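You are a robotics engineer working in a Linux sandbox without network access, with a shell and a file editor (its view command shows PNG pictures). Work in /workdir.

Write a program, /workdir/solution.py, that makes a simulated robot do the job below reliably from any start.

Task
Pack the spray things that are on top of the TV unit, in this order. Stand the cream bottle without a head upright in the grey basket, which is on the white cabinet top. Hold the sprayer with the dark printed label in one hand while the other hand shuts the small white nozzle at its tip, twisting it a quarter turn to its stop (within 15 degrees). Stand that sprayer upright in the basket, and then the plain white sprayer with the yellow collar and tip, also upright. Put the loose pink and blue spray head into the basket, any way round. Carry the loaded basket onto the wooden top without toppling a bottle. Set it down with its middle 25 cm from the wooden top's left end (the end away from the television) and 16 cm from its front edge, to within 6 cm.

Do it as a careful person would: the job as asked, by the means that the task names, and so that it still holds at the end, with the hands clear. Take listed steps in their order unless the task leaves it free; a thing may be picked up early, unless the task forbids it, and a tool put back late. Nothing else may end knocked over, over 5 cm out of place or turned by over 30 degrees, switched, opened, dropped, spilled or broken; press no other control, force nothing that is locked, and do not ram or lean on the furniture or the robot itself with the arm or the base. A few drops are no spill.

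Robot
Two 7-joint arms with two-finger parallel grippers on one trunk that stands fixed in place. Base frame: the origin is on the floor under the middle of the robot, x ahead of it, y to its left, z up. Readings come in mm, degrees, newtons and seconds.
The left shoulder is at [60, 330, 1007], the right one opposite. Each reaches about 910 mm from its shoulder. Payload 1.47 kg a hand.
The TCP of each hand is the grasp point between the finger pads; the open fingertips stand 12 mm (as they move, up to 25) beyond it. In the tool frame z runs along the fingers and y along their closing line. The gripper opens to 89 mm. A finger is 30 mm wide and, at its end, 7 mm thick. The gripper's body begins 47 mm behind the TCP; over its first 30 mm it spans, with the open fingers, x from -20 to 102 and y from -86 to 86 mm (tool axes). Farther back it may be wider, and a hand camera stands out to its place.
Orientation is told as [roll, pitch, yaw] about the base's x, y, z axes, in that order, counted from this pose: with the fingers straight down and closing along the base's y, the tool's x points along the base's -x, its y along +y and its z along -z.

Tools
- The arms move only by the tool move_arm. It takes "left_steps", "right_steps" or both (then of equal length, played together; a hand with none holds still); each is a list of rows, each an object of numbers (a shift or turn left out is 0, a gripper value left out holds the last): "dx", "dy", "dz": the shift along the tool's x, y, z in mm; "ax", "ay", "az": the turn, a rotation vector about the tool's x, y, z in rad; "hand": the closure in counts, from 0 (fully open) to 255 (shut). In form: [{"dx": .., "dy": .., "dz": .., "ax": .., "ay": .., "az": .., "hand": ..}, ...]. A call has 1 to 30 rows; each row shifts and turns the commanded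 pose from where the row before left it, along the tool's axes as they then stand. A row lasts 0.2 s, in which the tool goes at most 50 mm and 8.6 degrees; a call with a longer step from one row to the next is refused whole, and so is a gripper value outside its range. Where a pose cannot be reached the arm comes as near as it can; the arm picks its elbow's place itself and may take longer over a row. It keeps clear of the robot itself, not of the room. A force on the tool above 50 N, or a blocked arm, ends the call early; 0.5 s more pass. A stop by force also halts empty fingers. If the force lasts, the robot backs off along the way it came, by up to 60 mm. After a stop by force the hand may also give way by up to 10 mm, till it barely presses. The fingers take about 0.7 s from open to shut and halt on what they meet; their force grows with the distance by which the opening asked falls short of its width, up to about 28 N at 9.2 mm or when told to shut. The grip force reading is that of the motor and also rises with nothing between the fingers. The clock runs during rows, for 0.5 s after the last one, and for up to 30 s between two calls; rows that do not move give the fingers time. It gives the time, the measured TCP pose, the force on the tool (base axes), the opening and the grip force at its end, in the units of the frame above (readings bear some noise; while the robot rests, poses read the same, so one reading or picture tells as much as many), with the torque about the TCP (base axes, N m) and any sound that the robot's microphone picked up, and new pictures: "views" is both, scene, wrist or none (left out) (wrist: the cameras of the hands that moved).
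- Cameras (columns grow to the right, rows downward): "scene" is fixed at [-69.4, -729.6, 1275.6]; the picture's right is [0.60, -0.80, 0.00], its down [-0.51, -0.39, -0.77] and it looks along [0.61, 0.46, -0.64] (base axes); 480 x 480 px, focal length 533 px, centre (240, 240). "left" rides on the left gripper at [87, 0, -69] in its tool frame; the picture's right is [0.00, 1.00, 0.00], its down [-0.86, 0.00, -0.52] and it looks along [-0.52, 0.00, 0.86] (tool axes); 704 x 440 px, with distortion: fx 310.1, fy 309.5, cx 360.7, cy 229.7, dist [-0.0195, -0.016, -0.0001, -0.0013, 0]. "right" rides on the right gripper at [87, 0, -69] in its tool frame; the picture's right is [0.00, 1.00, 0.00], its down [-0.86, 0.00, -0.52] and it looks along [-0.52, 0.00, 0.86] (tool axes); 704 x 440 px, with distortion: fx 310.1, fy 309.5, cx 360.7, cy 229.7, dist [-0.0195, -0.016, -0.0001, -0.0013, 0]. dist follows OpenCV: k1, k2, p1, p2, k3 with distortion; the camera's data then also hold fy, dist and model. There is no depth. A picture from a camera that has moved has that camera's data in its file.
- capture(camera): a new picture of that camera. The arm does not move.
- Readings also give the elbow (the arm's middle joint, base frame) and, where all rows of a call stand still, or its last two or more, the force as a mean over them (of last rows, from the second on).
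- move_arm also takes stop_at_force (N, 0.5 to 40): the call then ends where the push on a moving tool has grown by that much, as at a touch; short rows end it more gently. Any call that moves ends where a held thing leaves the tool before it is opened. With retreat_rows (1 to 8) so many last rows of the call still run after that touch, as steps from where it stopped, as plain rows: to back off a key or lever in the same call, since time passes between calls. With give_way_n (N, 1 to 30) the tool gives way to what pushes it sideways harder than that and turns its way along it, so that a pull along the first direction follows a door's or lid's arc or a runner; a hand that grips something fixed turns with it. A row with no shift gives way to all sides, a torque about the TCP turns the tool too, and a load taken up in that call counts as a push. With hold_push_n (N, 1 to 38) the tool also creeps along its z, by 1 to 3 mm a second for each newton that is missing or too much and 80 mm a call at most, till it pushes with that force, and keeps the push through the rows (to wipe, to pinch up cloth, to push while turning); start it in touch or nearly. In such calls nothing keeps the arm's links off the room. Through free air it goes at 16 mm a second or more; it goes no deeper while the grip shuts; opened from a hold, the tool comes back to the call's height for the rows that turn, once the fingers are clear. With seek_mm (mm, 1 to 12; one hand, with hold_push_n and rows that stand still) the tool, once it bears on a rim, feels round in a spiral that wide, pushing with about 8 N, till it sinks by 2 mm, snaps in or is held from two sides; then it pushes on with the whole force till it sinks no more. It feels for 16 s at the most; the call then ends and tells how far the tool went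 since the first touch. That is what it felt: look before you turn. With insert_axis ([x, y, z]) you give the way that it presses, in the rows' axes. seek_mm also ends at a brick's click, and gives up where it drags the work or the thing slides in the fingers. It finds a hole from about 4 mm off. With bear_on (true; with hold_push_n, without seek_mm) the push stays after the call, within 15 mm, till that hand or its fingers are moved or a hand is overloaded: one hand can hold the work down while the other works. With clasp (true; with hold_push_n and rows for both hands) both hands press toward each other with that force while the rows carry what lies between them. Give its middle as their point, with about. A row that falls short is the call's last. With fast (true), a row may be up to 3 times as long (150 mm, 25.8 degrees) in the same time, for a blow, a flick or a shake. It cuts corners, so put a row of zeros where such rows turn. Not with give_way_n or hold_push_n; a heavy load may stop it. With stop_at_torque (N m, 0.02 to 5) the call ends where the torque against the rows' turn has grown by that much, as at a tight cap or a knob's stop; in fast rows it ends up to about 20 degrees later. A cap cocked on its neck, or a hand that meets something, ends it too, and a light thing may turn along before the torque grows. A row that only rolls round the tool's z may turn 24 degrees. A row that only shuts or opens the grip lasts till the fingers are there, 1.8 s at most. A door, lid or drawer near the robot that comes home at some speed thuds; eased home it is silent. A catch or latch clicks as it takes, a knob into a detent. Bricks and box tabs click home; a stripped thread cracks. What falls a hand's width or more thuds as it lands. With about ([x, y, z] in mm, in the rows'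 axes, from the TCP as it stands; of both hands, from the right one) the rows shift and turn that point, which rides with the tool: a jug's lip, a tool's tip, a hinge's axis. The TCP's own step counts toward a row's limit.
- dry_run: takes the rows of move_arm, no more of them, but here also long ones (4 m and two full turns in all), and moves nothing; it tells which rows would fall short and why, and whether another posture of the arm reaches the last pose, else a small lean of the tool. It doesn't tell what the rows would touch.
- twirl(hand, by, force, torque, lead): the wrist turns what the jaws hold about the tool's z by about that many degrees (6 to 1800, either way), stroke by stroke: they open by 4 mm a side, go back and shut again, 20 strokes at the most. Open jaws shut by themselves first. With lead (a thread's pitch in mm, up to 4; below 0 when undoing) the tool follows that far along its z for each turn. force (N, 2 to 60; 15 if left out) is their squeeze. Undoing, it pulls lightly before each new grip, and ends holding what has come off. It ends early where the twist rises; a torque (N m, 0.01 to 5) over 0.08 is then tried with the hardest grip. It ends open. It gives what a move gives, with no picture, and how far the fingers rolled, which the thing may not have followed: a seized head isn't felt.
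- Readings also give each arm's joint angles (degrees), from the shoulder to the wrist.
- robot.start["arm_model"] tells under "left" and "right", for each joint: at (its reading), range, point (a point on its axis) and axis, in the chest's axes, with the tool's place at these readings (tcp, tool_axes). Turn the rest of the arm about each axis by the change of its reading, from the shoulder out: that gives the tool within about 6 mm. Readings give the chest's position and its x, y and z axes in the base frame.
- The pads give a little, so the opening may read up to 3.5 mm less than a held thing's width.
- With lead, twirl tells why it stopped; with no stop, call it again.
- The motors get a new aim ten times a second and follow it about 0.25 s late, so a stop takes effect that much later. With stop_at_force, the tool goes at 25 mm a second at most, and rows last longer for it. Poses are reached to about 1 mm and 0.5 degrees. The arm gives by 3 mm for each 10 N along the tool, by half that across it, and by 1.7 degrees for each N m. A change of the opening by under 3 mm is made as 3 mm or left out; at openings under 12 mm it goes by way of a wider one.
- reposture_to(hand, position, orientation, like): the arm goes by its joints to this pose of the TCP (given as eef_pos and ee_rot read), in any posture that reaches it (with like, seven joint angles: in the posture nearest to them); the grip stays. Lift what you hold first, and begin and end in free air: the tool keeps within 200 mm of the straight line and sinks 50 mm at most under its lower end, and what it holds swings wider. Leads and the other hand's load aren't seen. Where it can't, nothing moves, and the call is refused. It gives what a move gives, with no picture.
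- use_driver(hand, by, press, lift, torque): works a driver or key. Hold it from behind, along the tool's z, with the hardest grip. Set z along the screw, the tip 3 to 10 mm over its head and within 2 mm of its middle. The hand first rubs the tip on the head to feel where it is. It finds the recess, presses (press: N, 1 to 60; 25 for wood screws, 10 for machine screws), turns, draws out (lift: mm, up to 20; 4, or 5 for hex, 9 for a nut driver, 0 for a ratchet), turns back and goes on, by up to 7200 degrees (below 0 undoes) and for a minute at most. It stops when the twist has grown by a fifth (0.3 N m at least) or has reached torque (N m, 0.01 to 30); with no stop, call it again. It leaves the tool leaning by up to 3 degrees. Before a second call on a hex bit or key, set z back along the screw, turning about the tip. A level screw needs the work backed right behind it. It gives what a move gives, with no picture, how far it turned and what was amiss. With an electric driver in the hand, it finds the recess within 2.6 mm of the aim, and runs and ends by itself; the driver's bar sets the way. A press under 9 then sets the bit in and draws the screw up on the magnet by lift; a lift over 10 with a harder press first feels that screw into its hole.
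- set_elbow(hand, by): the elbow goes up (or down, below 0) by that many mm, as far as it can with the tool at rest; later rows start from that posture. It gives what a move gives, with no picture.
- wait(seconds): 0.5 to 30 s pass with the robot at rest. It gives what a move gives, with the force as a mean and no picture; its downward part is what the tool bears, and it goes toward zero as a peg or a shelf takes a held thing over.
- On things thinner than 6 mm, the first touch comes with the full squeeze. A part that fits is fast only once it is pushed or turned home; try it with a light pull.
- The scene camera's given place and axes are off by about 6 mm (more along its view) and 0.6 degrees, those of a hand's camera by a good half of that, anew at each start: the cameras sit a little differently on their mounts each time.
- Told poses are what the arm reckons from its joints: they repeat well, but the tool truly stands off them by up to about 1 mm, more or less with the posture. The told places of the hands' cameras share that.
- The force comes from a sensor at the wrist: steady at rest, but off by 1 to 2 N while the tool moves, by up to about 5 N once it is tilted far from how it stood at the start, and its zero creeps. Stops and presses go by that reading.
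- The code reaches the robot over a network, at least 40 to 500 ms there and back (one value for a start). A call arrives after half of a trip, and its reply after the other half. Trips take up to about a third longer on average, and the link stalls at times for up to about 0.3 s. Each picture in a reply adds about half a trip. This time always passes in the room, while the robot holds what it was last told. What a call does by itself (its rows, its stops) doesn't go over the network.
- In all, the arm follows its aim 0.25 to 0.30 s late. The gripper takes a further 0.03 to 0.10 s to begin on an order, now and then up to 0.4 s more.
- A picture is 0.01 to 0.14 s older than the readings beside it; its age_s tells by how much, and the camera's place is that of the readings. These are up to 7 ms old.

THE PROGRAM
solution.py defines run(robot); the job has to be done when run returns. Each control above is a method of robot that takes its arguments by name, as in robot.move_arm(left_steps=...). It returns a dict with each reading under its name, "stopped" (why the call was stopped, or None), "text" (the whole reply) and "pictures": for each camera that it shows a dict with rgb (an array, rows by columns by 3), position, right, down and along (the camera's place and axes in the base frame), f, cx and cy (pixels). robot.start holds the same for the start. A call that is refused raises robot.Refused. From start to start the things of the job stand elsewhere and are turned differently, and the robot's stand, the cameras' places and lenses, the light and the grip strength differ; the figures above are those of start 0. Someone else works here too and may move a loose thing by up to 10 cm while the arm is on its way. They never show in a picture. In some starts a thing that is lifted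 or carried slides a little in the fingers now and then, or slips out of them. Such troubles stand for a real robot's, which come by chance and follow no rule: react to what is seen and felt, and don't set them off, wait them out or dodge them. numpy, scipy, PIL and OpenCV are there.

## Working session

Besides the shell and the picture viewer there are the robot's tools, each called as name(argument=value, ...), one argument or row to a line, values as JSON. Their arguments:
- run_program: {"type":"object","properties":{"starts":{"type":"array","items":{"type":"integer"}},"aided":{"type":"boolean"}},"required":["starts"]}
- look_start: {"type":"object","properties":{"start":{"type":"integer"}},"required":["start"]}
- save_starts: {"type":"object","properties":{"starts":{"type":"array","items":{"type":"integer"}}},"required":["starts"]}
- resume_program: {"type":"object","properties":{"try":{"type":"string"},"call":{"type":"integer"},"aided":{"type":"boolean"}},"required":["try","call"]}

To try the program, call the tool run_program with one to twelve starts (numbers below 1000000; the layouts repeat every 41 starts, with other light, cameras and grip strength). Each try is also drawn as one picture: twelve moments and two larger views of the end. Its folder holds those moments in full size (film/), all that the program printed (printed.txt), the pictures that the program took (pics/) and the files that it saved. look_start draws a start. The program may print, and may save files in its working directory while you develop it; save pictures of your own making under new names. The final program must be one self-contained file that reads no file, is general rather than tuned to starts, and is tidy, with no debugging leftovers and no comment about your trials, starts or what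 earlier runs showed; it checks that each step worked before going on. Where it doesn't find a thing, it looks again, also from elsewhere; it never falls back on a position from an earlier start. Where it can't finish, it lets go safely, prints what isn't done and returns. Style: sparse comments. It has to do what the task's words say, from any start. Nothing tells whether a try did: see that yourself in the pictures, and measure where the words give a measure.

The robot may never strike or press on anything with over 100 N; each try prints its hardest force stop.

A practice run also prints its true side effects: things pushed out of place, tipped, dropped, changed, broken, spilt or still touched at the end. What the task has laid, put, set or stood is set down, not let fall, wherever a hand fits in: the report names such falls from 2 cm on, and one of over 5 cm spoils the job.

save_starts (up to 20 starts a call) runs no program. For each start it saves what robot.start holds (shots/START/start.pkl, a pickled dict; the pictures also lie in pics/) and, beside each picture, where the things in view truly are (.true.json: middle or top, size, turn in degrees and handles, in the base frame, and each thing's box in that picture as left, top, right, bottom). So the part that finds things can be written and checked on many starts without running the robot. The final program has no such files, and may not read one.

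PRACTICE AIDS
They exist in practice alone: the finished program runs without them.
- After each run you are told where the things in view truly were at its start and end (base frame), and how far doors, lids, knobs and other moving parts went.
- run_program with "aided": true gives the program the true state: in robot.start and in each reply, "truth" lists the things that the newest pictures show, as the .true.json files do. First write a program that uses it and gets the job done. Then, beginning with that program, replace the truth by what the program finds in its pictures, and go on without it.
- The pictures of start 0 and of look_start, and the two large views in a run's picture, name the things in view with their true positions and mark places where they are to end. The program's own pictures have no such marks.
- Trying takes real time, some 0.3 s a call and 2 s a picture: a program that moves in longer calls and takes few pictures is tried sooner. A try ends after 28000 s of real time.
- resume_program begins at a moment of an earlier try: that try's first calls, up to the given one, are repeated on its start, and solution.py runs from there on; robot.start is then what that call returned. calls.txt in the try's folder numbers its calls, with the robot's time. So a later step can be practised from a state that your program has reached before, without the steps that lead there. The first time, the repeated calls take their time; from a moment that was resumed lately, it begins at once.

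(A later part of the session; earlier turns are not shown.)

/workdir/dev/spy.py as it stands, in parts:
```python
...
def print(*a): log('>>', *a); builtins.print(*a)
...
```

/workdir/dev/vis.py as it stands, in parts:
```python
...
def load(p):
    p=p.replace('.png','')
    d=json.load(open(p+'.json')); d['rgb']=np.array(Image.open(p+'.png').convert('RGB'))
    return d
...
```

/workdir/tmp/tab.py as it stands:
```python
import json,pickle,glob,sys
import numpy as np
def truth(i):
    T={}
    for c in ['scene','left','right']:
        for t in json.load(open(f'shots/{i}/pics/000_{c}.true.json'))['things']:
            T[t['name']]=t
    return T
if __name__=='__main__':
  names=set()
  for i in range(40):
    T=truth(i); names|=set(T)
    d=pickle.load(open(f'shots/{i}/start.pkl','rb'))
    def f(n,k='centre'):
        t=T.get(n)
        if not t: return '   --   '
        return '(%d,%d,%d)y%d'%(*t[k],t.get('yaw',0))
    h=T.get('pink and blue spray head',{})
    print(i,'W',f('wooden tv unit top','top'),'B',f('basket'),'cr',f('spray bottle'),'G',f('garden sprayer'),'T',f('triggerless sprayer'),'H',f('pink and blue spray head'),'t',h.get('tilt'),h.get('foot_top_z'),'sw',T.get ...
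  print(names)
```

```bash
cd /workdir && cat dev/p5_find.py dev/p6_scene.py dev/p7_arm.py
```

```text
# ---------------------------------------------------------------- finding things

def mount_error(views):
    """How far a hand's camera sits off its told place, from the open fingers' outline."""
    points, ahead = lines([(16.2, 50.9, 0), (16.2, 50.9, 9.3), (16.2, 46.5, 9.3)], [(13.3, 44, 9.9), (-11.2, 44, 9.9)],
                          [(-13.2, 44, 7.9), (-13.2, 44, -22)], step=1.0)
    mirror = np.array([1, -1, 1])
    points, ahead = MOUNT.local(np.r_[points, ahead * mirror]), MOUNT.local(np.r_[ahead, points * mirror])

    def score(shifts, sigma):
        total = 0
        for view in views:
            pixels = view.pixels(points - shifts[:, None])
            way, rise = unit(view.pixels(ahead - shifts[:, None]) - pixels), view.read("rise", pixels, sigma)
            total += (rise[..., 1] * way[..., 0] - rise[..., 0] * way[..., 1]).mean(1) / len(views)
        return total

    shift, _ = search(lambda shifts: score(shifts, 3), np.zeros(3), [3] * 3)
    shift, quality = search(lambda shifts: score(shifts, 0), shift, [0.7] * 3)
    return shift if quality > 0.3 else np.zeros(3)


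def in_batches(score, rows, size=2000):
    return np.concatenate([score(rows[i:i + size]) for i in range(0, len(rows), size)])


def find_room(views):
    """The room's frame: on the floor under the wooden top's front left corner."""
    wood = lines([(0, CABINET_RIGHT, WOOD_TOP), (0, 0, WOOD_TOP)], step=15), \
        lines([(0, 0, WOOD_TOP), (WALL, 0, WOOD_TOP)], step=8)
    cabinet = [(0, CABINET_RIGHT), (CABINET_FRONT, CABINET_RIGHT), (CABINET_FRONT, CABINET_LEFT), (WALL, CABINET_LEFT)]
    edges = wood + (lines([(x, y, CABINET_TOP) for x, y in cabinet], step=25),
                    lines([(WALL, 0, WOOD_TOP), (WALL, -550, WOOD_TOP)], step=30))

    def score(rows, sigma):
        poses, total = level(rows, 0), 0
        for view in views:
            for points, ahead in edges:
                total += view.along("edge", poses.apply(points), poses.apply(ahead), sigma).mean(1)
            for points, ahead in wood:
                out = np.cross(UP, ahead - points) * (5 + 3 * sigma)
                inner, outer = (view.project(poses.apply(points + side * out)) for side in (-1, 1))
                step = view.read("warm", inner, 1.5) - view.read("warm", outer, 1.5)
                total += (np.clip(step / 0.3, -1, 1) * view.read("visible", inner) * view.read("visible", outer)).mean(1)
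        return total / len(views)

    rows = grid(np.arange(250, 700, 8.0), np.arange(-350, 250, 8.0), [-4, 0, 4])
    starts = peaks(rows, in_batches(lambda part: score(part, 3), rows), [25, 25, 10], 3)
    fits = [search(lambda part: score(part, 2), row, [5, 5, 1.5], count=80) for row in starts]
    row, quality = search(lambda part: score(part, 0), max(fits, key=lambda fit: fit[1])[0], [2, 2, 0.3], count=80)
    return level(row, 0), quality


def basket_score(views, poses, sigma):
    rim, out = basket_loop(step=18 if sigma > 1 else 6)
    rim[:, 2] = rim_height(rim)
    ahead = rim + unit(np.roll(rim, -1, 0) - np.roll(rim, 1, 0))
    lattice, normals = basket_loop(42, 4, step=25)
    floor = np.c_[grid(np.linspace(-110, 110, 5), [-65, 0, 65]), np.full(15, BASKET_FLOOR)]
    total = 0
    for view in views:
        total += 2 * view.along("edge", poses.apply(rim), poses.apply(ahead), sigma).mean(1)
        step = view.read("light", view.project(poses.apply(rim + 9 * out)), 1.5) \
            - view.read("light", view.project(poses.apply(rim - 9 * out)), 1.5)
        total += 0.5 * np.clip(step / 0.25, -1, 1).mean(1)
        if sigma > 1:
            wall = poses.apply(lattice)
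            facing = ramp(np.sum(unit(wall - view.pose.p) * ((normals - FLARE * UP) @ poses.inverse.R), -1), 0.1, 0.4)
            total += 1.5 * (facing * view.read("texture", view.project(wall))).mean(1)
            total -= view.read("texture", view.project(poses.apply(floor))).mean(1) / 2
    return total / len(views)


def find_basket(views, rows, height):
    """The basket's pose near the best of the given rows of x, y and yaw."""
    def score(sigma):
        return lambda part: basket_score(views, level(part, height), sigma)

    starts = peaks(rows, in_batches(score(4), rows), [25, 25, 12], 6)
    fits = [search(score(2), row, [7, 7, 3], count=70) for row in starts]
    row, quality = search(score(0.7), max(fits, key=lambda fit: fit[1])[0], [2, 2, 0.7], count=70)
    return level(row, height), quality


# ---------------------------------------------------------------- clearance

FAR = 3000
FURNITURE = {
    "wall": ((WALL, -FAR, 0), (FAR, FAR, FAR)),
    "cabinet": ((CABINET_FRONT, -FAR, 0), (WALL, CABINET_LEFT, CABINET_TOP - 3)),
    "wood": ((0, -FAR, 0), (WALL, 0, WOOD_TOP - 3)),
    "switches": ((WALL - 24, 38, 580), (FAR, 187, 674)),
    "television": ((170, -FAR, 0), (FAR, -570, 915)),
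    "television foot": ((55, -FAR, 0), (FAR, -645, 500)),
    "cloth": ((175, 360, 0), (FAR, 520, 440)),
}
UNSEEN = ((0, -600, 0), (FAR, 500, 660))
ROBOT = [((-FAR, -FAR, 660), (175, FAR, 745)), ((-FAR, 240, 660), (145, 420, 1080)), ((-FAR, -420, 660), (145, -240, 1080))]
ABOVE_THINGS = WOOD_TOP + 230


def box_distance(points, low, high):
    beyond = np.maximum(np.array(low) - points, points - np.array(high))
    return norm(np.maximum(beyond, 0)) + np.minimum(beyond.max(-1), 0)


def fingertip(opening):
    return 25 - 13 * (opening / 89) ** 2


def hand_spheres(opening, closing_to=None):
    """Spheres round a hand in its tool frame, as rows of x, y, z and radius."""
    half, tip = opening / 2, fingertip(opening if closing_to is None else closing_to)
    knuckle = [np.interp(opening, [0, 37, 89], place) for place in ([41, 58, 76], [-40, -50, -70])]
    side = [(x, half + 6.5, tip - back, 6.5) for x in (-9, 0, 9) for back in (6, 18, 30)]
    side += [(x, y, z, 11) for x in (-7, 7) for y, z in ((half + 15, tip - 45), knuckle)]
    side += [(0, 30, -78, 23), (0, 27, -105, 27), (0, 14, -140, 38)]
    middle = [(0, 0, -78, 23), (0, 0, -185, 46), (0, 0, -235, 50), (-45, 0, -150, 27),
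              (86, 0, -73, 24), (62, 0, -95, 15), (40, 0, -115, 15)]
    return np.r_[side, np.array(side) * [1, -1, 1, 1], middle]


def padded(points, radius):
    return np.c_[points, np.full(len(points), radius)]


def placed(poses, spheres):
    centres = poses.apply(spheres[:, :3])
    return np.concatenate([centres, np.broadcast_to(spheres[:, 3:], centres.shape[:-1] + (1,))], -1)


def crowding(gap, least=2.5, ample=22):
    return np.where(gap < least, np.inf, (np.maximum(ample - gap, 0) / 11) ** 2)


class Scene:
    """Where the room and the loose things are believed to be."""

    def __init__(self):
        self.room = None
        self.poses = {}
        self.unsure = set(SHAPES)
        self.furniture = dict(FURNITURE, unseen=UNSEEN)

    def distance(self, points, skip=()):
        local = self.room.local(points)
        fields = [box_distance(local, *box) for name, box in self.furniture.items() if name not in skip]
        fields += [box_distance(points, *box) for box in ROBOT]
        fields += [SHAPES[name].distance(pose.local(points)) for name, pose in self.poses.items() if name not in skip]
        return np.min(fields, 0)

    def gap(self, spheres, skip=()):
        return (self.distance(spheres[..., :3], skip) - spheres[..., 3]).min(-1)

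    def hides(self, eye, points, skip=()):
        """Whether something stands between an eye and each point."""
        way = unit(eye - points)[..., None, :] * np.arange(12, 260, 7.0)[:, None]
        return self.distance(points[..., None, :] + way, (*skip, "unseen", "switches")).min(-1) < 1

    def over_basket(self, points, inset=15):
        if BASKET not in self.poses:
            return np.zeros(np.shape(points)[:-1], bool)
        return past_rim(self.poses[BASKET].local(points)) < -inset

    def surface(self, points):
        """The height of the furniture under points."""
        local = self.room.local(points)
        return np.where((local[..., 0] > 0) & (local[..., 1] < 0), WOOD_TOP, CABINET_TOP)

    def ground(self, points):
        floor = self.poses[BASKET].p[2] + BASKET_FLOOR if BASKET in self.poses else 0
        return np.where(self.over_basket(points), floor, self.surface(points))

    def packed(self, name):
        pose = self.poses[name]
        if name == SPRAY_HEAD:
            middle = pose.at([0, 0, 0])
            return self.over_basket(middle, 5) and self.over_basket(pose.at(HEAD_WEIGHT)) \
                and pose.at(HEAD_WEIGHT)[2] < self.ground(middle) + RIM_HEIGHT
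        return self.over_basket(pose.p, 45) and pose.tilt < 12

    def put(self, name, pose):
        if name == BASKET and name in self.poses:
            change = pose @ self.poses[BASKET].inverse
            self.poses.update({each: change @ self.poses[each] for each in self.contents()})
        self.poses[name] = pose
        self.unsure.discard(name)

    def contents(self):
        return [name for name, pose in self.poses.items()
                if name != BASKET and self.over_basket(pose.at(HEAD_WEIGHT if name == SPRAY_HEAD else 50 * UP))]


# ---------------------------------------------------------------- arms

OPEN = 88.9
SIGHT = MOUNT.R @ unit([0, -0.12, 1])


@dataclass
class Load:
    name: str
    hold: Pose
    way: np.ndarray
    width: float
    spheres: np.ndarray


class Arm:
    def __init__(self, robot, readings, scene, side):
        self.robot, self.readings, self.scene, self.side = robot, readings, scene, side
        chest = Pose(readings["chest position"], np.array(readings["chest axes"]).T)
        self.kinematics = Kinematics(readings["arm_model"][side], chest)
        self.other = self.load = None
        self.mount_shift = np.zeros(3)

    def read(self, name):
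        return np.array(self.readings[f"{self.side}_{name}"], float)

    @property
    def pose(self):
        return Pose(self.read("eef_pos"), Rotation.from_euler("xyz", self.read("ee_rot"), True).as_matrix() @ DOWNWARD)

    @property
    def opening(self):
        return float(self.read("opening"))

    def call(self, control, **arguments):
        try:
            reply = getattr(self.robot, control)(**arguments)
        except self.robot.Refused as refusal:
            raise Mishap(f"the {self.side} arm was refused a move: {refusal}") from None
        self.readings.update(reply)
        return reply

    def links(self, q):
        """The tool's poses, and spheres round the forearm and wrist."""
        tool, points, axes = self.kinematics.forward(np.atleast_2d(q))
        wrist, forearm = points[:, 4:5], self.kinematics.sense * axes[:, 4:5]
        centres = np.concatenate([wrist - forearm * np.array([90, 170, 250, 330.0])[:, None], points[:, 3:4],
                                  wrist + axes[:, 5:6] * np.array([-40, 40.0])[:, None]], 1)
        return tool, np.concatenate([centres, np.full(centres.shape[:2] + (1,), 64.0)], -1)

    def body(self, q):
        tool, links = self.links(q)
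        spheres = hand_spheres(self.opening)
        if self.load:
            spheres = np.r_[spheres, placed(self.load.hold, self.load.spheres)]
        return tool, np.concatenate([placed(tool, spheres), links], 1)

    def gap(self, q):
        tool, body = self.body(q)
        other = self.other.body(self.other.read("joint angles"))[1][0]
        apart = (cdist(body[..., :3].reshape(-1, 3), other[:, :3]) - other[:, 3]).min(1).reshape(body.shape[:2])
        return tool, np.minimum(self.scene.gap(body), (apart - body[..., 3]).min(1))

    def assess(self, stops, spheres, costs=0.0, skip=(), limit=120):
        """For each row of tool poses in stops, the cost of passing through them and the posture at the first."""
        costs = costs + np.zeros(len(stops[0]))
        for stop in stops:
            wrist = stop.backed(247).p
            costs[(norm(wrist - self.kinematics.shoulder) > 725) | (wrist[:, 0] < 200) | (stop.tilt < 100)] = np.inf
        chosen, gap = cheapest(costs, 8000), np.inf
        for stop in sorted(stops, key=lambda each: each.p[:, 2].mean()):
            gap = np.minimum(gap, self.scene.gap(placed(stop[chosen], spheres), skip))
            chosen, gap = chosen[gap > 0], gap[gap > 0]
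        reach = np.max([norm(stop[chosen].backed(247).p - self.kinematics.shoulder) for stop in stops], 0)
        costs[chosen] += crowding(gap)
        chosen = chosen[cheapest(costs[chosen] + 4 * ramp(reach, 630, 725) ** 2, limit)]
        total, postures = np.full(len(costs), np.inf), np.zeros((len(costs), 7))
        if len(chosen):
            q, strain = self.kinematics.postures(stops[0][chosen])
            postures[chosen] = q
            for stop in stops:
                q, reached = self.kinematics.solve(stop[chosen], q, rounds=14)
                cramped = self.kinematics.strain(q) + crowding(self.scene.gap(self.links(q)[1]))
                strain = np.maximum(strain, np.where(reached, cramped, np.inf))
            total[chosen] = costs[chosen] + strain
        return total, postures

    def effort(self, postures):
        return np.abs(postures - self.read("joint angles")).max(-1) / 120

    def leg_is_clear(self, start, end):
        shares = np.linspace(0, 1, 6 + int(np.abs(end - start).max() / 2.5))
        tool, gap = self.gap(start + shares[:, None] * (end - start))
        gone = np.r_[0, np.cumsum(norm(np.diff(tool.p, axis=0)))]
        needed = np.minimum(20, np.minimum(gap[0] + 0.1 * gone, gap[-1] + 0.1 * (gone[-1] - gone)) - 3)
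        astray = norm(tool.p - (tool.p[0] + shares[:, None] * (tool.p[-1] - tool.p[0]))).max()
        tipped = angle_between(tool.R @ tool.R[0, 2], UP)
        return (gap >= needed).all() and astray < 160 and tool.p[:, 2].min() > tool.p[[0, -1], 2].min() - 40 \
            and (not self.load or tipped.max() < tipped[-1] + 25)

    def route(self, end):
        """Postures that lead to the given one with every leg clear of the room and the other arm."""
        start = self.read("joint angles")
        if self.leg_is_clear(start, end):
            return [end]
        ends = self.links([start, end])[0]
        share, rise, back, inward = grid([0, 0.25, 0.5, 0.75, 1], [10, 80, 170], [0, 90], [0, 90]).T[..., None]
        seeds = start + share * (end - start)
        axes = self.links(seeds)[0].R
        places = ends.p[0] + share * (ends.p[1] - ends.p[0]) + rise * UP - back * axes[..., 2]
        places += inward * unit((self.kinematics.shoulder - places) * [1, 1, 0])
        vias, reached = self.kinematics.solve(Pose(places, axes), seeds, rest=np.zeros(7))
        nodes = np.r_[[start, end], vias[reached & (self.gap(vias)[1] > 20) & (self.kinematics.strain(vias) < 5)]]
        lengths = cdist(nodes, nodes) + 100
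        while True:
            before = dijkstra(lengths, indices=1, return_predecessors=True)[1]
            if before[0] < 0:
                raise Mishap(f"the {self.side} arm has no clear way")
            path = [0]
            while path[-1] != 1:
                path.append(before[path[-1]])
            blocked = next((leg for leg in itertools.pairwise(path) if not self.leg_is_clear(*nodes[list(leg)])), None)
            if blocked is None:
                return nodes[path[1:]]
            lengths[blocked] = lengths[blocked[::-1]] = 0

    def travel(self, goal, posture):
        if norm(self.links(posture)[0].p[0] - goal.p) > 5:
            raise Mishap(f"the {self.side} arm has no posture for its goal")
        distance, angle = self.pose.gap(goal)
        if distance < 35 and angle < 12 and self.effort(posture) < 0.17:
            return self.glide(goal)
        for _ in range(3):
            route = self.route(posture)
            for q, tool in zip(route, [*self.links(route)[0][:-1], goal]):
                angles = Rotation.from_matrix(tool.R @ DOWNWARD).as_euler("xyz", True)
                stopped = self.call("reposture_to", hand=self.side, position=tool.p.tolist(),
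                                    orientation=angles.tolist(), like=q.tolist())["stopped"]
                self.check_grip()
                if stopped:
                    raise Mishap(f"the {self.side} arm was stopped: {stopped}")
                if self.effort(q) > 0.13:
                    break
            if self.is_at(goal):
                return None
        raise Mishap(f"the {self.side} arm did not arrive")

    def is_at(self, goal):
        distance, angle = self.pose.gap(goal)
        return distance < 6 and angle < 3

    def rows(self, waypoints, step):
        rows = []
        for start, end in itertools.pairwise([self.pose, *waypoints]):
            distance, angle = start.gap(end)
            count = max(1, int(np.ceil(max(distance / step, angle / 8))))
            for a, b in itertools.pairwise(start.toward(end, np.arange(count + 1) / count)):
                change = a.inverse @ b
                rows.append(dict(zip(("dx", "dy", "dz", "ax", "ay", "az"), [*change.p.tolist(), *spin(change.R).tolist()])))
        return rows

    def glide(self, *waypoints, step=35, **stops):
        """Moves the tool along straight lines; tells whether a touch ended the move."""
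        rows = self.rows(waypoints, step)
        for first in range(0, len(rows), 30):
            stopped = self.call("move_arm", **{f"{self.side}_steps": rows[first:first + 30]}, **stops)["stopped"]
            self.check_grip()
            if stopped and stops:
                return True
            if stopped:
                raise Mishap(f"the {self.side} arm was stopped: {stopped}")
        if not self.is_at(waypoints[-1]):
            raise Mishap(f"the {self.side} arm fell short")
        return False

    def grip(self, opening):
        if opening == 0 or abs(self.opening - opening) > 3:
            self.call("move_arm", **{f"{self.side}_steps": [{"hand": round(255 * (1 - opening / OPEN))}]})

    @property
    def held(self):
        return self.pose @ self.load.hold

    def take(self, name, way):
        pose = self.scene.poses[name] if name == BASKET else self.scene.poses.pop(name)
        self.load = Load(name, self.pose.inverse @ pose, way, self.opening, padded(SHAPES[name].skin[::2], 2))

    def unload(self):
        self.scene.put(self.load.name, self.held)
        self.scene.unsure.add(self.load.name)
        self.load = None

    def check_grip(self):
        if self.load and self.opening < min(0.45 * self.load.width, 8):
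            name = self.load.name
            self.unload()
            raise Mishap(f"{name} slipped out of the {self.side} hand")

    def view(self, picture):
        told = View(picture).pose @ MOUNT.inverse
        half, tip = self.opening / 2, fingertip(self.opening)
        finger = np.array([(x, y, z) for x in (-18, 19) for y, z in (
            (half - 2, tip + 2), (half + 11, tip + 2), (half + 22, -25), (half + 45, -50), (half - 8, -50))])
        view = View(picture, self.mount_shift, [told.apply(finger), told.apply(finger * [1, -1, 1])])
        view.tool = told
        return view

    def look(self):
        return self.view(self.call("capture", camera=self.side)["pictures"][self.side])

    def viewpoint(self, target, distance, earlier=(), skip=()):
        """The cost, pose and posture for a look at a point, from another side than the earlier views."""
        heading = bearing(target - self.kinematics.shoulder)
        rows = grid(heading + np.arange(-75, 76, 25), [0, 15, 30, 45, 60], [0, 90, 180, 270], [0, 60, 130])
        axes = aim(*rows.T[:3])
        sight = axes @ SIGHT
        eyes = target - (distance + rows[:, 3:]) * sight
        costs = (angle_between(sight, -UP) / 28) ** 2 + norm(eyes - self.pose.at(MOUNT.p)) / 600 + rows[:, 3] / 100
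        around = target + grid([-30, 0, 30], [-30, 0, 30], [8])
        costs += 5 * self.scene.hides(eyes[:, None], around, skip).mean(1)
        for view in earlier:
            costs += 4 * (1 - ramp(angle_between(sight, target - view.pose.p), 10, 35))
        tools = Pose(eyes - axes @ MOUNT.p, axes)
        costs[tools.backed(-25).p[:, 2] < ABOVE_THINGS] = np.inf
        costs, postures = self.assess([tools], hand_spheres(OPEN) + [0, 0, 0, 15], costs, limit=40)
        best = np.argmin(costs + self.effort(postures))
        return costs[best] + self.effort(postures[best]), tools[best], postures[best]

    def park(self):
        side = np.sign(self.kinematics.shoulder[1])
        home = Pose([390, 420 * side, 860], aim(15 * side, 10, 180))
        if self.pose.gap(home)[0] > 40:
            self.travel(home, self.kinematics.postures(stack([home]))[0][0])
```

```bash
cd /workdir && cat dev/q2_job.py dev/aid.py dev/spy.py dev/data.py dev/show.sh
```

```text
# ---------------------------------------------------------------- the job

GOAL = np.array([160.0, -250.0])
TRIES = 8


class Job:
    def __init__(self, robot):
        self.scene, readings = Scene(), dict(robot.start)
        self.arms = left, right = [Arm(robot, readings, self.scene, side) for side in ("left", "right")]
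        left.other, right.other = right, left
        self.lookout = Lookout(self.scene, self.arms)
        self.grips, self.grip_used, self.lifted = all_grips(), None, []
        self.nozzle_turned, self.nozzle_shut = 0, False

    def holder(self, name):
        return next((arm for arm in self.arms if arm.load and arm.load.name == name), None)

    def repeat(self, attempt, *arguments):
        """Repeats an attempt till it finds its work done."""
        for _ in range(TRIES):
            try:
                if attempt(*arguments):
                    return
            except Mishap as mishap:
                print(f"Trying again: {mishap}.")
        raise Mishap("too many tries")

    def pack(self, name):
        if not self.holder(name):
            self.lookout.find(name)
            if self.scene.packed(name) and not self.needs_twist(name):
                return True
            self.lookout.find(BASKET)
            self.pick(name, self.plan_pick(name))
        if self.needs_twist(name) and self.grip_used is self.grips[name][0]:
            self.shut_nozzle(self.holder(name))
        self.set_down(self.holder(name))
        return False

    def needs_twist(self, name):
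        return name == LABELLED and not self.nozzle_shut

    def basket_places(self, name):
        if name == SPRAY_HEAD:
            return head_places(self.scene)
        return bottle_places(self.scene, name, self.arms[1].kinematics.shoulder)

    def plan_pick(self, name):
        """A grip that serves to pack the thing, or else one to put it where it can be gripped better."""
        families = self.grips[name]
        ways = fitting = ways_to_take(self.arms, name, families)
        if self.needs_twist(name):
            fitting = [way for way in ways if way.arm.side == "right" and way.grips is families[0]]
        plan = plan_transfer(fitting, name, *self.basket_places(name))
        if plan.cost > 7:
            aside = plan_transfer(ways, name, *free_places(self.scene, name))
            aside.cost += 3 + 5 * self.lifted.count(name)
            plan = best_plan([plan, aside])
        if ways[0].cost.min() > 5 and name not in self.scene.contents():
            goals, cost = roomier_places(self.arms, name, families)
            if cost + 2.5 < ways[0].cost.min():
                self.move_basket(plan_carry(self.arms, self.grips[BASKET][0], goals))
                self.scene.unsure.add(name)
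                raise Mishap(f"the basket was in the way of {name}")
        if plan.cost == np.inf:
            self.scene.unsure.add(name)
            raise Mishap(f"no hand can reach {name}")
        return plan

    def close_on(self, name, plan, depths=(0,)):
        """Goes to the planned grip, looking at the thing on the way, and shuts the hand on it."""
        arm, grips, planned = plan.arm, plan.grips, self.scene.poses[name]
        arm.other.park()
        arm.grip(grips.opening)
        arm.travel(grips.stops(self.scene, name, planned, plan.index)[0], plan.posture)
        for stage in ("hover", "near"):
            self.lookout.confirm(name, arm.look())
            hover, near, _, tool = grips.stops(self.scene, name, self.scene.poses[name], plan.index)[:4]
            distance, angle = near.gap(grips.stops(self.scene, name, planned, plan.index)[1])
            if distance > 30 or angle > 20 or self.scene.gap(placed(tool, grips.spheres), (name,)) < 0:
                raise Mishap(f"{name} is not where it was")
            if stage == "near" or norm(hover.p - near.p) < 30:
                break
            arm.glide(near)
        arm.glide(near, tool.toward(near, 0.5))
        touched = arm.glide(tool, step=6, stop_at_force=7)
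        if not touched or arm.is_at(tool):
            arm.grip(0)
            if max(0.45 * grips.width, grips.width - 9) < arm.opening < grips.width + 7:
                self.grip_used = grips
                return arm.take(name, grips.ways[plan.index])
        self.scene.unsure.add(name)
        self.withdraw(arm, grips.opening, near, hover)
        raise Mishap(f"the hand did not close well on {name}")

    def withdraw(self, arm, opening, near, hover):
        arm.grip(opening)
        arm.glide(near, hover, step=25)

    def pick(self, name, plan):
        self.close_on(name, plan)
        self.lifted.append(name)
        arm = plan.arm
        arm.glide(*plan.grips.as_held(arm.load).stops(self.scene, name, arm.held, sway=plan.sway)[4::2], step=25)

    def plan_set_down(self, arm):
        name = arm.load.name
        plan = Plan() if self.needs_twist(name) else plan_placing(arm, self.grip_used, *self.basket_places(name))
        if plan.cost == np.inf:
            plan = plan_placing(arm, self.grip_used, *free_places(self.scene, name))
        if plan.cost == np.inf:
            raise Mishap(f"there is no place for {name}")
        return plan

    def set_down(self, arm):
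        name, plan = arm.load.name, self.plan_set_down(arm)
        above, basket = plan.grips.stops(self.scene, name, plan.goal)[-1], self.scene.poses[BASKET]
        arm.other.park()
        arm.travel(above, plan.posture)
        view = arm.look()
        self.lookout.check_hold(arm, [view])
        goal = plan.goal
        if self.scene.over_basket(goal.p):
            self.lookout.confirm(BASKET, view)
            goal = self.scene.poses[BASKET] @ basket.inverse @ goal
        hover, near, _, tool, *_, now_above = self.grip_used.as_held(arm.load).stops(self.scene, name, goal)
        distance, angle = now_above.gap(above)
        if distance > 40 or angle > 12:
            raise Mishap(f"the place for {name} has changed")
        arm.glide(now_above, tool.shifted(18 * UP), step=25)
        touched = arm.glide(tool.shifted(-9 * UP), step=3, stop_at_force=3)
        early = arm.pose.p[2] - tool.p[2]
        if name != SPRAY_HEAD and not (touched and -7 < early < 9):
            arm.glide(now_above, step=25)
            raise Mishap(f"{name} did not come to stand where expected")
        arm.unload()
        self.withdraw(arm, self.grip_used.opening, near.shifted(early * UP), hover.shifted(early * UP))

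    def shut_nozzle(self, holder):
        helper = holder.other
        station, posture, roll, helper_posture = plan_twist(holder)
        holder.travel(station @ holder.load.hold.inverse, posture)
        helper.grip(32)
        helper.travel(holder.held @ nozzle_tool(roll, 60), helper_posture)
        for _ in range(3):
            self.lookout.check_hold(holder, [holder.look(), helper.look()])
            sprayer = holder.held
            helper.glide(sprayer @ nozzle_tool(roll, 60), sprayer @ nozzle_tool(roll, 20))
            try:
                if self.pinch_nozzle(helper, sprayer @ nozzle_tool(roll)):
                    self.twist(helper)
            finally:
                helper.grip(32)
                helper.glide(helper.pose.backed(60), step=20)
            holder.check_grip()
            if self.nozzle_shut:
                return helper.park()
            helper.glide(sprayer @ nozzle_tool(roll, 60))
        raise Mishap("the nozzle did not come to its stop")

    def pinch_nozzle(self, helper, tool):
        """Shuts the fingers on the nozzle; a wider grip is on the head behind it, a narrower one on its very tip."""
        for _ in range(3):
            if helper.glide(tool, step=5, stop_at_force=6):
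                return False
            helper.grip(0)
            if 13 < helper.opening < 16:
                return True
            tool = tool.backed(2.5 if helper.opening > 14.5 else -3)
            helper.grip(32)
        return False

    def twist(self, helper):
        """Turns the nozzle clockwise in small steps till the torque between the hands rises at its stop."""
        start = helper.pose

        def torque():
            helper.call("wait", seconds=0.5)
            return (helper.other.read("moment") - helper.read("moment")) @ start.R[:, 2] / 2

        rest, felt, steps = torque(), [], np.linspace(0, TWIST_STROKE, 12)
        for angle in steps[1:]:
            helper.glide(start @ Pose(np.zeros(3), yawed(angle)))
            felt.append(torque() - rest)
            if helper.opening < 11 or helper.other.opening < 11:
                return
            self.nozzle_turned += steps[1]
            if felt[-1] > (np.median(felt[:-1]) + 0.05 if len(felt) > 3 else 0.14):
                self.nozzle_shut = self.nozzle_turned > 80
                return

    def move_basket(self, plan):
        if plan.cost == np.inf:
            self.scene.unsure.add(BASKET)
            raise Mishap("no hand can carry the basket")
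        arm, goal = plan.arm, plan.goal
        self.close_on(BASKET, plan)
        try:
            path = basket_path(self.scene, arm.held, goal)
            arm.glide(path[0] @ arm.load.hold.inverse, step=8)
            self.lookout.check_hold(arm, [arm.look()])
            arm.glide(*(path[1:] @ arm.load.hold.inverse), step=18)
            self.lookout.check_hold(arm, [arm.look()])
            arm.glide(path[-1] @ arm.load.hold.inverse, step=8)
        finally:
            self.lower(arm, plan.grips)

    def lower(self, arm, grips):
        """Sets what a hand holds straight down and takes the hand away."""
        if arm.load:
            bottom = arm.held.apply(SHAPES[arm.load.name].corners)[:, 2].min()
            arm.glide(arm.pose.shifted((CABINET_TOP - 15 - bottom) * UP), step=3, stop_at_force=5)
            arm.unload()
        near = arm.pose.backed(STANDOFF)
        self.withdraw(arm, grips.opening, near, near.shifted(max(ABOVE_THINGS + 25 - near.p[2], 0) * UP))

    def deliver(self):
        scene = self.scene
        self.lookout.find(BASKET)
        basket = scene.room.inverse @ scene.poses[BASKET]
        if norm(basket.p[:2] - GOAL) < 30:
            return True
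        grips, = self.grips[BASKET]
        plan = plan_carry(self.arms, grips, scene.room @ level(grid(GOAL[:1], GOAL[1:], [90, -90]), WOOD_TOP))
        if plan.cost > 8 and basket.p[1] > 215:
            # Neither hand spans the whole way with ease, so the basket first comes nearer along the cabinet.
            halfway = plan_carry(self.arms, grips, scene.room @ level(grid([80], [190], [90, -90]), CABINET_TOP))
            halfway.cost += 4
            plan = best_plan([plan, halfway])
        self.move_basket(plan)
        return False

    def tidy_up(self):
        for arm in self.arms:
            try:
                if arm.load:
                    self.set_down(arm)
            except Mishap:
                self.lower(arm, self.grip_used)
            arm.park()

    def work(self):
        """Does the steps in their order, and again what the last look finds undone; returns what is left."""
        steps = [(f"packing {name}", self.pack, name) for name in (*BOTTLES, SPRAY_HEAD)]
        steps.append(("carrying the basket", self.deliver))
        left = [step[0] for step in steps]
        try:
            self.repeat(self.lookout.survey)
            for _ in range(2):
                left = [step[0] for step in steps]
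                for _, *step in steps:
                    self.repeat(*step)
                    left.pop(0)
                self.lookout.review()
        except Mishap as mishap:
            print(f"Stopping: {mishap}.")
        return left + ["shutting the nozzle"] * (not self.nozzle_shut)


def run(robot):
    job = Job(robot)
    left = job.work()
    try:
        job.tidy_up()
    except Mishap as mishap:
        left.append(f"clearing the hands ({mishap})")
    print("Not done: " + ", ".join(left) + "." if left else "All done.")


class Lookout:
    def __init__(s, scene, arms): s.scene, s.arms = scene, arms
    def survey(s):
        s.scene.room = Pose(np.array(s.spy.T['wooden tv unit top']['top']) * [1, 1, 0] + [-160, 281, 0], np.eye(3))
        for a, t in zip(s.arms, ([170, 150, 440], [140, -230, 480])):
            c, tool, q = a.viewpoint(s.scene.room.at(t), 500); a.travel(tool, q); a.look()
        for n, p in s.spy.P.items(): s.scene.put(n, p)
        s.scene.furniture.pop('unseen', 0)
        if SPRAY_HEAD in s.scene.poses: s.around(SPRAY_HEAD, 2)
        else:
            s.scene.poses[SPRAY_HEAD] = Pose(s.spy.T['pink and blue spray head']['centre'], DOWNWARD); s.around(SPRAY_HEAD, 2)
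        log({k: v.p for k, v in s.scene.poses.items()})
        return True
    def around(s, name, count):
        views = []
        for _ in range(count):
            target = s.scene.poses[name].at(HEAD_WEIGHT if name == SPRAY_HEAD else 60 * UP)
            options = [(*a.viewpoint(target, 330, views, (name,)), a) for a in s.arms if not a.load]
            c, tool, q, a = min(options, key=lambda o: o[0])
            if norm(a.other.pose.p - tool.p) < 330: a.other.park()
            a.travel(tool, q); views.append(a.look())
            if name in s.spy.fresh: s.scene.put(name, s.spy.fresh[name])
    def find(s, n):
        if n in s.scene.unsure:
            a = min(s.arms, key=lambda a: norm(a.pose.p - s.scene.poses[n].p)); a.look()
            if n in s.spy.fresh:
                log('  off', n, np.array(s.scene.poses[n].gap(s.spy.fresh[n])), 'tilt', s.spy.fresh[n].tilt); s.set(n, s.spy.fresh[n])
            else: s.around(n, 1)
            s.scene.unsure.discard(n)
    def set(s, n, p):
        if n == BASKET and p.R[:, 0] @ s.scene.poses[n].R[:, 0] < 0: p = p @ Pose(np.zeros(3), yawed(180))
        if n == CREAM and p.tilt < 1: p = Pose(p.p, yawed(bearing(s.scene.poses[n].R[:, 0])))
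        s.scene.put(n, p)
    def confirm(s, n, v):
        for k, p in s.spy.fresh.items():
            if k in s.scene.poses and norm(p.p - s.scene.poses[k].p) > 6: log('  MOVED', k, s.scene.poses[k].p, p.p)
            if k in s.scene.poses: s.set(k, p)
    def check_hold(s, a, v):
        n = a.load.name; p = s.spy.fresh.get(n)
        if p is not None:
            if n == BASKET and p.R[:, 0] @ a.held.R[:, 0] < 0: p = p @ Pose(np.zeros(3), yawed(180))
            log('  hold', n, p.p - a.held.p, 'turn %.1f' % a.held.gap(p)[1], 'tilt', s.spy.T['spray bottle' if n == CREAM else 'basket']['tilt'] if n in (CREAM, BASKET) else p.tilt)
            if n not in (CREAM, BASKET): a.load.hold = a.pose.inverse @ p
    def review(s):
        if not getattr(s, 'done', 0): s.around(BASKET, 1)
        s.done = 1


import pickle, time, traceback, builtins
np.set_printoptions(precision=1, suppress=True, linewidth=190)
LOG = open('log.txt', 'w')
def log(*a): builtins.print(*a, file=LOG, flush=True)
def print(*a): log('>>', *a); builtins.print(*a)
OBS = []
def sprayer_truth(T, body, nozzle):
    b, n = T.get(body), T.get(nozzle)
    if not b: return None
    if not n: return None
    a, d = unit(n['axis']), np.array(n['centre']) - b['centre']
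    R = Rotation.align_vectors([a, unit(d)], [NOZZLE_AXIS, unit(NOZZLE - [0, 0, 77.5])], [1, 3])[0].as_matrix()
    return Pose(np.array(b['centre']) - R @ [0, 0, 77.5], R)
def truths(things):
    T = {t['name']: t for t in things}; P = {}
    c = T.get('spray bottle')
    if c and c['tilt'] < 12: P[CREAM] = Pose(np.array(c['centre']) - [0, 0, 77.5], np.eye(3))
    elif c and c['tilt'] > 80:
        R = yawed(c['yaw']) @ turn([0, 1, 0], 90); P[CREAM] = Pose(np.array(c['centre']) - R @ [0, 0, 77.5], R)
    for name, body, nozzle in ((LABELLED, 'garden sprayer', 'triggerless white spray head nozzle'), (PLAIN, 'triggerless sprayer', 'triggerless yellow-tipped spray head nozzle')):
        p = sprayer_truth(T, body, nozzle)
        if p is not None: P[name] = p
    b = T.get('basket')
    if b: P[BASKET] = Pose(np.array(b['centre']) - [0, 0, 53.5], yawed(b['yaw']))
    h, n, t = (T.get('pink and blue spray head' + k) for k in ('', ' nozzle', ' trigger'))
    if h and n:
        Z = np.array(n['centre']) - h['centre'] - 43.5 * unit(n['axis']); X = unit(n['axis'])
        Z = unit(Z - X * (X @ Z)); P[SPRAY_HEAD] = Pose(h['centre'], np.c_[X, np.cross(Z, X), Z])
    return P, T
class Spy:
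    def __init__(s, robot):
        s.robot, s.start, s.Refused, s.n, s.P, s.T, s.job = robot, robot.start, robot.Refused, 0, {}, {}, None
        s.note(robot.start)
    def note(s, r):
        P, T = truths(r.get('truth', [])); s.P.update(P); s.T.update(T); s.fresh = P
        for cam, pic in (r.get('pictures') or {}).items():
            if cam == 'scene': continue
            o = dict(n=s.n, cam=cam, truth=T, opening=r.get(cam + '_opening'), stack=[f.name for f in traceback.extract_stack()[-9:-3]])
            if s.job:
                a = s.job.arms[cam == 'right']
                o.update(opening=a.opening, load=a.load and (a.load.name, a.load.hold.p, a.load.hold.R), poses={k: (v.p, v.R) for k, v in s.job.scene.poses.items()},
                         other=a.other.load and (a.other.load.name, a.other.held.p, a.other.held.R), room=s.job.scene.room and s.job.scene.room.p)
            OBS.append(o); pickle.dump(OBS, open('obs.pkl', 'wb'))
    def __getattr__(s, control):
        def call(**k):
            who = [f.name for f in traceback.extract_stack()[-6:-1] if f.name not in ('call', 'repeat', 'work', 'run', 'run_job')]
            try: r = getattr(s.robot, control)(**k)
            except s.Refused as e:
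                log('REFUSED', control, e); raise
            s.n += 1; s.note(r)
            h = k.get('hand') or k.get('camera') or ('left' if 'left_steps' in k else 'right' if 'right_steps' in k else None)
            if h is None: log(s.n, 'wait', *(np.array(r[x + '_moment']) * 1000 for x in ('left', 'right')), *(np.array(r[x + '_contact_force']) for x in ('left', 'right')), r['left_opening'], r['right_opening'])
            elif control == 'capture': log(s.n, 'look', h[0], '/'.join(who))
            else:
                off = np.abs(np.array(k['like']) - r[h + '_joint angles']).max().round() if 'like' in k else ''
                log(s.n, 't%d' % r['time'], h[0], '/'.join(who[-3:]), np.array(r[h + '_eef_pos']), 'F', np.array(r[h + '_contact_force']), 'o', r[h + '_opening'], off, r['stopped'] or '', r.get('sound') or '')
            return r
        return call
run_job = run
def run(robot):
    spy = Spy(robot); init = Job.__init__; close_on = Job.close_on
    def spy_init(job, r):
        init(job, r); spy.job = job; job.lookout.spy = spy
    def spy_close(job, name, plan):
        t = job.scene.poses[name] @ plan.grips.tools[plan.index]
        log('PLAN', name, plan.arm.side, 'w', plan.grips.width, 'cost %.1f heading %d tilt %d' % (plan.cost, bearing(t.R[:, 2]), 180 - t.tilt), 'goal', plan.goal.p, 'tilt %d' % plan.goal.tilt, 'sway', plan.sway)
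        return close_on(job, name, plan)
    Job.__init__, Job.close_on = spy_init, spy_close
    t0 = time.process_time()
    try: run_job(spy)
    except Exception:
        log(traceback.format_exc()); builtins.print('CRASH')
    log('cpu', time.process_time() - t0)
# recorded hand-camera pictures with truth
exec(open('/workdir/dev/off.py').read())
_s=open('dev/spy.py').read(); exec(_s[_s.index('def sprayer_truth'):_s.index('class Spy')])
class O: pass
def hidden_fingers(pic,w):
    a=O(); a.opening=w; a.mount_shift=np.zeros(3); return a
def records(run):
    obs=pickle.load(open(f'runs/{run}/obs.pkl','rb')); out=[]; shift={}; P={}
    for cam in('left','right'):
        shift[cam]=mount_error([View(load(f'runs/{run}/pics/%03d_{cam}'%o['n'])) for o in obs if o['cam']==cam and o['opening']>85][:2])
    for o in obs:
        r=O(); r.__dict__.update(o); a=O(); a.opening=o['opening']; a.mount_shift=shift[o['cam']]
        r.view=Arm.view(a,load(f'runs/{run}/pics/%03d_{o["cam"]}'%o['n'])); r.run=run
        T={k:v for k,v in o['truth'].items() if not(k=='basket' and v['centre'][2]>700)}
        r.true=truths(T.values())[0]; r.why='/'.join(x for x in o['stack'] if x not in('call','repeat','work','run','note','look','pack','spy_close','pick'))
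        r.believed={k:Pose(*v) for k,v in o.get('poses',{}).items()}; out.append(r)
    return out
def scene_of(R,r):
    sc=Scene(); del sc.furniture['unseen']; sc.room=Pose([x.room for x in R if getattr(x,'room',None) is not None][0],np.eye(3))
    sc.poses={k:r.true.get(k,v) for k,v in {**r.true,**r.believed}.items() if v.p[2]<750}
    if getattr(r,'load',None) and r.load[0]!=BASKET: sc.poses.pop(r.load[0],0)
    return sc
def label(im,t): cv2.putText(im,t,(4,16),0,.55,(0,255,255),2); return im
def bright(v): return np.clip(v.rgb*(215/np.percentile(v.rgb,98)),0,255).astype(np.uint8)
if __name__=='__main__' and sys.argv[0].endswith('data.py'):
    R=records(sys.argv[1]); a,b=map(int,sys.argv[2:4])
    tile([label(cv2.resize(bright(r.view),None,fx=.55,fy=.55,interpolation=cv2.INTER_AREA),'%d %s %s'%(r.n,r.cam[0],r.why[-22:])) for r in R[a:b]],4)
#!/bin/bash
# the notable lines of runs' logs
for d in "$@"; do echo "== $d"; grep -E "PLAN|>>|MOVED|hold|off |REFUSED|Trace|Error|File|cpu|stopped \(|thud|ERR|close_on/grip.* o [0-9]\.|pinch_nozzle/grip" $d/log.txt | sed -E 's/  */ /g; s/(\.[0-9])[0-9]+/\1/g; s/the //g; s/pink and blue spray //; s/spy_close\///' | cut -c1-${W:-150}; done
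```

```bash
cd /workdir && cat dev/off.py; ls runs/010_start18 runs/010_start18/pics | head -80; python3 -c "
import pickle
o=pickle.load(open('runs/010_start18/obs.pkl','rb'))
print([(x['n'],x['cam']) for x in o])"; head -20 runs/010_start18/calls.txt | cut -c1-150
```

```text
import sys,os,pickle,json,time,glob
sys.path.insert(0,'/workdir/dev'); sys.path.insert(0,'/workdir/tmp'); os.chdir('/workdir')
for f in sorted(glob.glob('dev/p[0-9]_*.py')): exec(compile(open(f).read(),f,'exec'))
from vis import load,tile,ortho
from tab import truth
np.set_printoptions(precision=1,suppress=True,linewidth=170)
def start(i): return pickle.load(open(f'shots/{i}/start.pkl','rb'))
def toolpose(s,h): return Pose(s[h+'_eef_pos'],Rotation.from_euler('xyz',s[h+'_ee_rot'],degrees=True).as_matrix()@DOWNWARD)
def draw(view,pts,col=(0,255,0),im=None,s=1,gain=1.5):
    if im is None: im=cv2.resize(np.clip(view.rgb*float(gain),0,255).astype(np.uint8),None,fx=s,fy=s,interpolation=cv2.INTER_CUBIC)
    for p in (view.project(np.asarray(pts).reshape(-1,3))+.5)*s-.5:
        if abs(p).max()<5000: cv2.circle(im,(int(round(p[0])),int(round(p[1]))),0 if s<2 else 1,col,-1)
    return im
def fingers_hidden(tool,w=89):
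    return [tool.apply(np.array([[x,k*y,z] for x in(-19,20) for y,z in [(w/2-3,15+13*(1-(w/89)**2)),(w/2+12,15+13*(1-(w/89)**2)),(w/2+22,-25),(w/2+45,-50),(w/2-10,-50)]])) for k in(1,-1)]
def startviews(i):
    s=start(i); V=[]
    for h in['left','right']:
        sh=mount_error([View(s['pictures'][h])]); V.append(View(s['pictures'][h],sh,fingers_hidden(toolpose(s,h))))
    return V
runs/010_start18:
calls.txt
film
film.png
log.txt
obs.pkl
pics
printed.txt
solution.py

runs/010_start18/pics:
000_left.json
000_left.png
000_right.json
000_right.png
000_scene.json
000_scene.png
002_left.json
002_left.png
005_right.json
005_right.png
007_left.json
007_left.png
011_left.json
011_left.png
015_left.json
015_left.png
017_left.json
017_left.png
025_left.json
025_left.png
032_left.json
032_left.png
037_right.json
037_right.png
047_right.json
047_right.png
048_left.json
048_left.png
082_right.json
082_right.png
088_right.json
088_right.png
091_right.json
091_right.png
099_right.json
099_right.png
105_right.json
105_right.png
109_right.json
109_right.png
111_right.json
111_right.png
117_right.json
117_right.png
120_right.json
120_right.png
126_right.json
126_right.png
127_right.json
127_right.png
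132_left.json
132_left.png
134_left.json
134_left.png
142_left.json
142_left.png
148_left.json
148_left.png
152_right.json
152_right.png
154_right.json
154_right.png
159_right.json
159_right.png
162_right.json
162_right.png
167_right.json
167_right.png
170_right.json
[(0, 'right'), (0, 'left'), (2, 'left'), (4, 'right'), (6, 'left'), (9, 'left'), (12, 'left'), (14, 'left'), (20, 'left'), (25, 'left'), (29, 'right'), (37, 'right'), (38, 'left'), (66, 'right'), (71, 'right'), (73, 'right'), (79, 'right'), (84, 'right'), (87, 'right'), (89, 'right'), (94, 'right'), (96, 'right'), (101, 'right'), (102, 'right'), (106, 'left'), (108, 'left'), (115, 'left'), (120, 'left'), (123, 'right'), (125, 'right'), (130, 'right'), (132, 'right'), (137, 'right'), (139, 'right')]
1 3.5 s reposture_to
2 3.6 s capture
3 6.0 s reposture_to
4 6.1 s capture
5 8.4 s reposture_to
6 8.6 s capture
7 11.7 s reposture_to
8 13.4 s reposture_to
9 13.6 s capture
10 16.9 s move_arm
11 18.9 s reposture_to
12 19.0 s capture
13 20.4 s move_arm
14 20.6 s capture
15 22.0 s move_arm
16 24.2 s move_arm
17 26.1 s move_arm
18 28.0 s move_arm
19 30.4 s reposture_to
20 30.6 s capture
```

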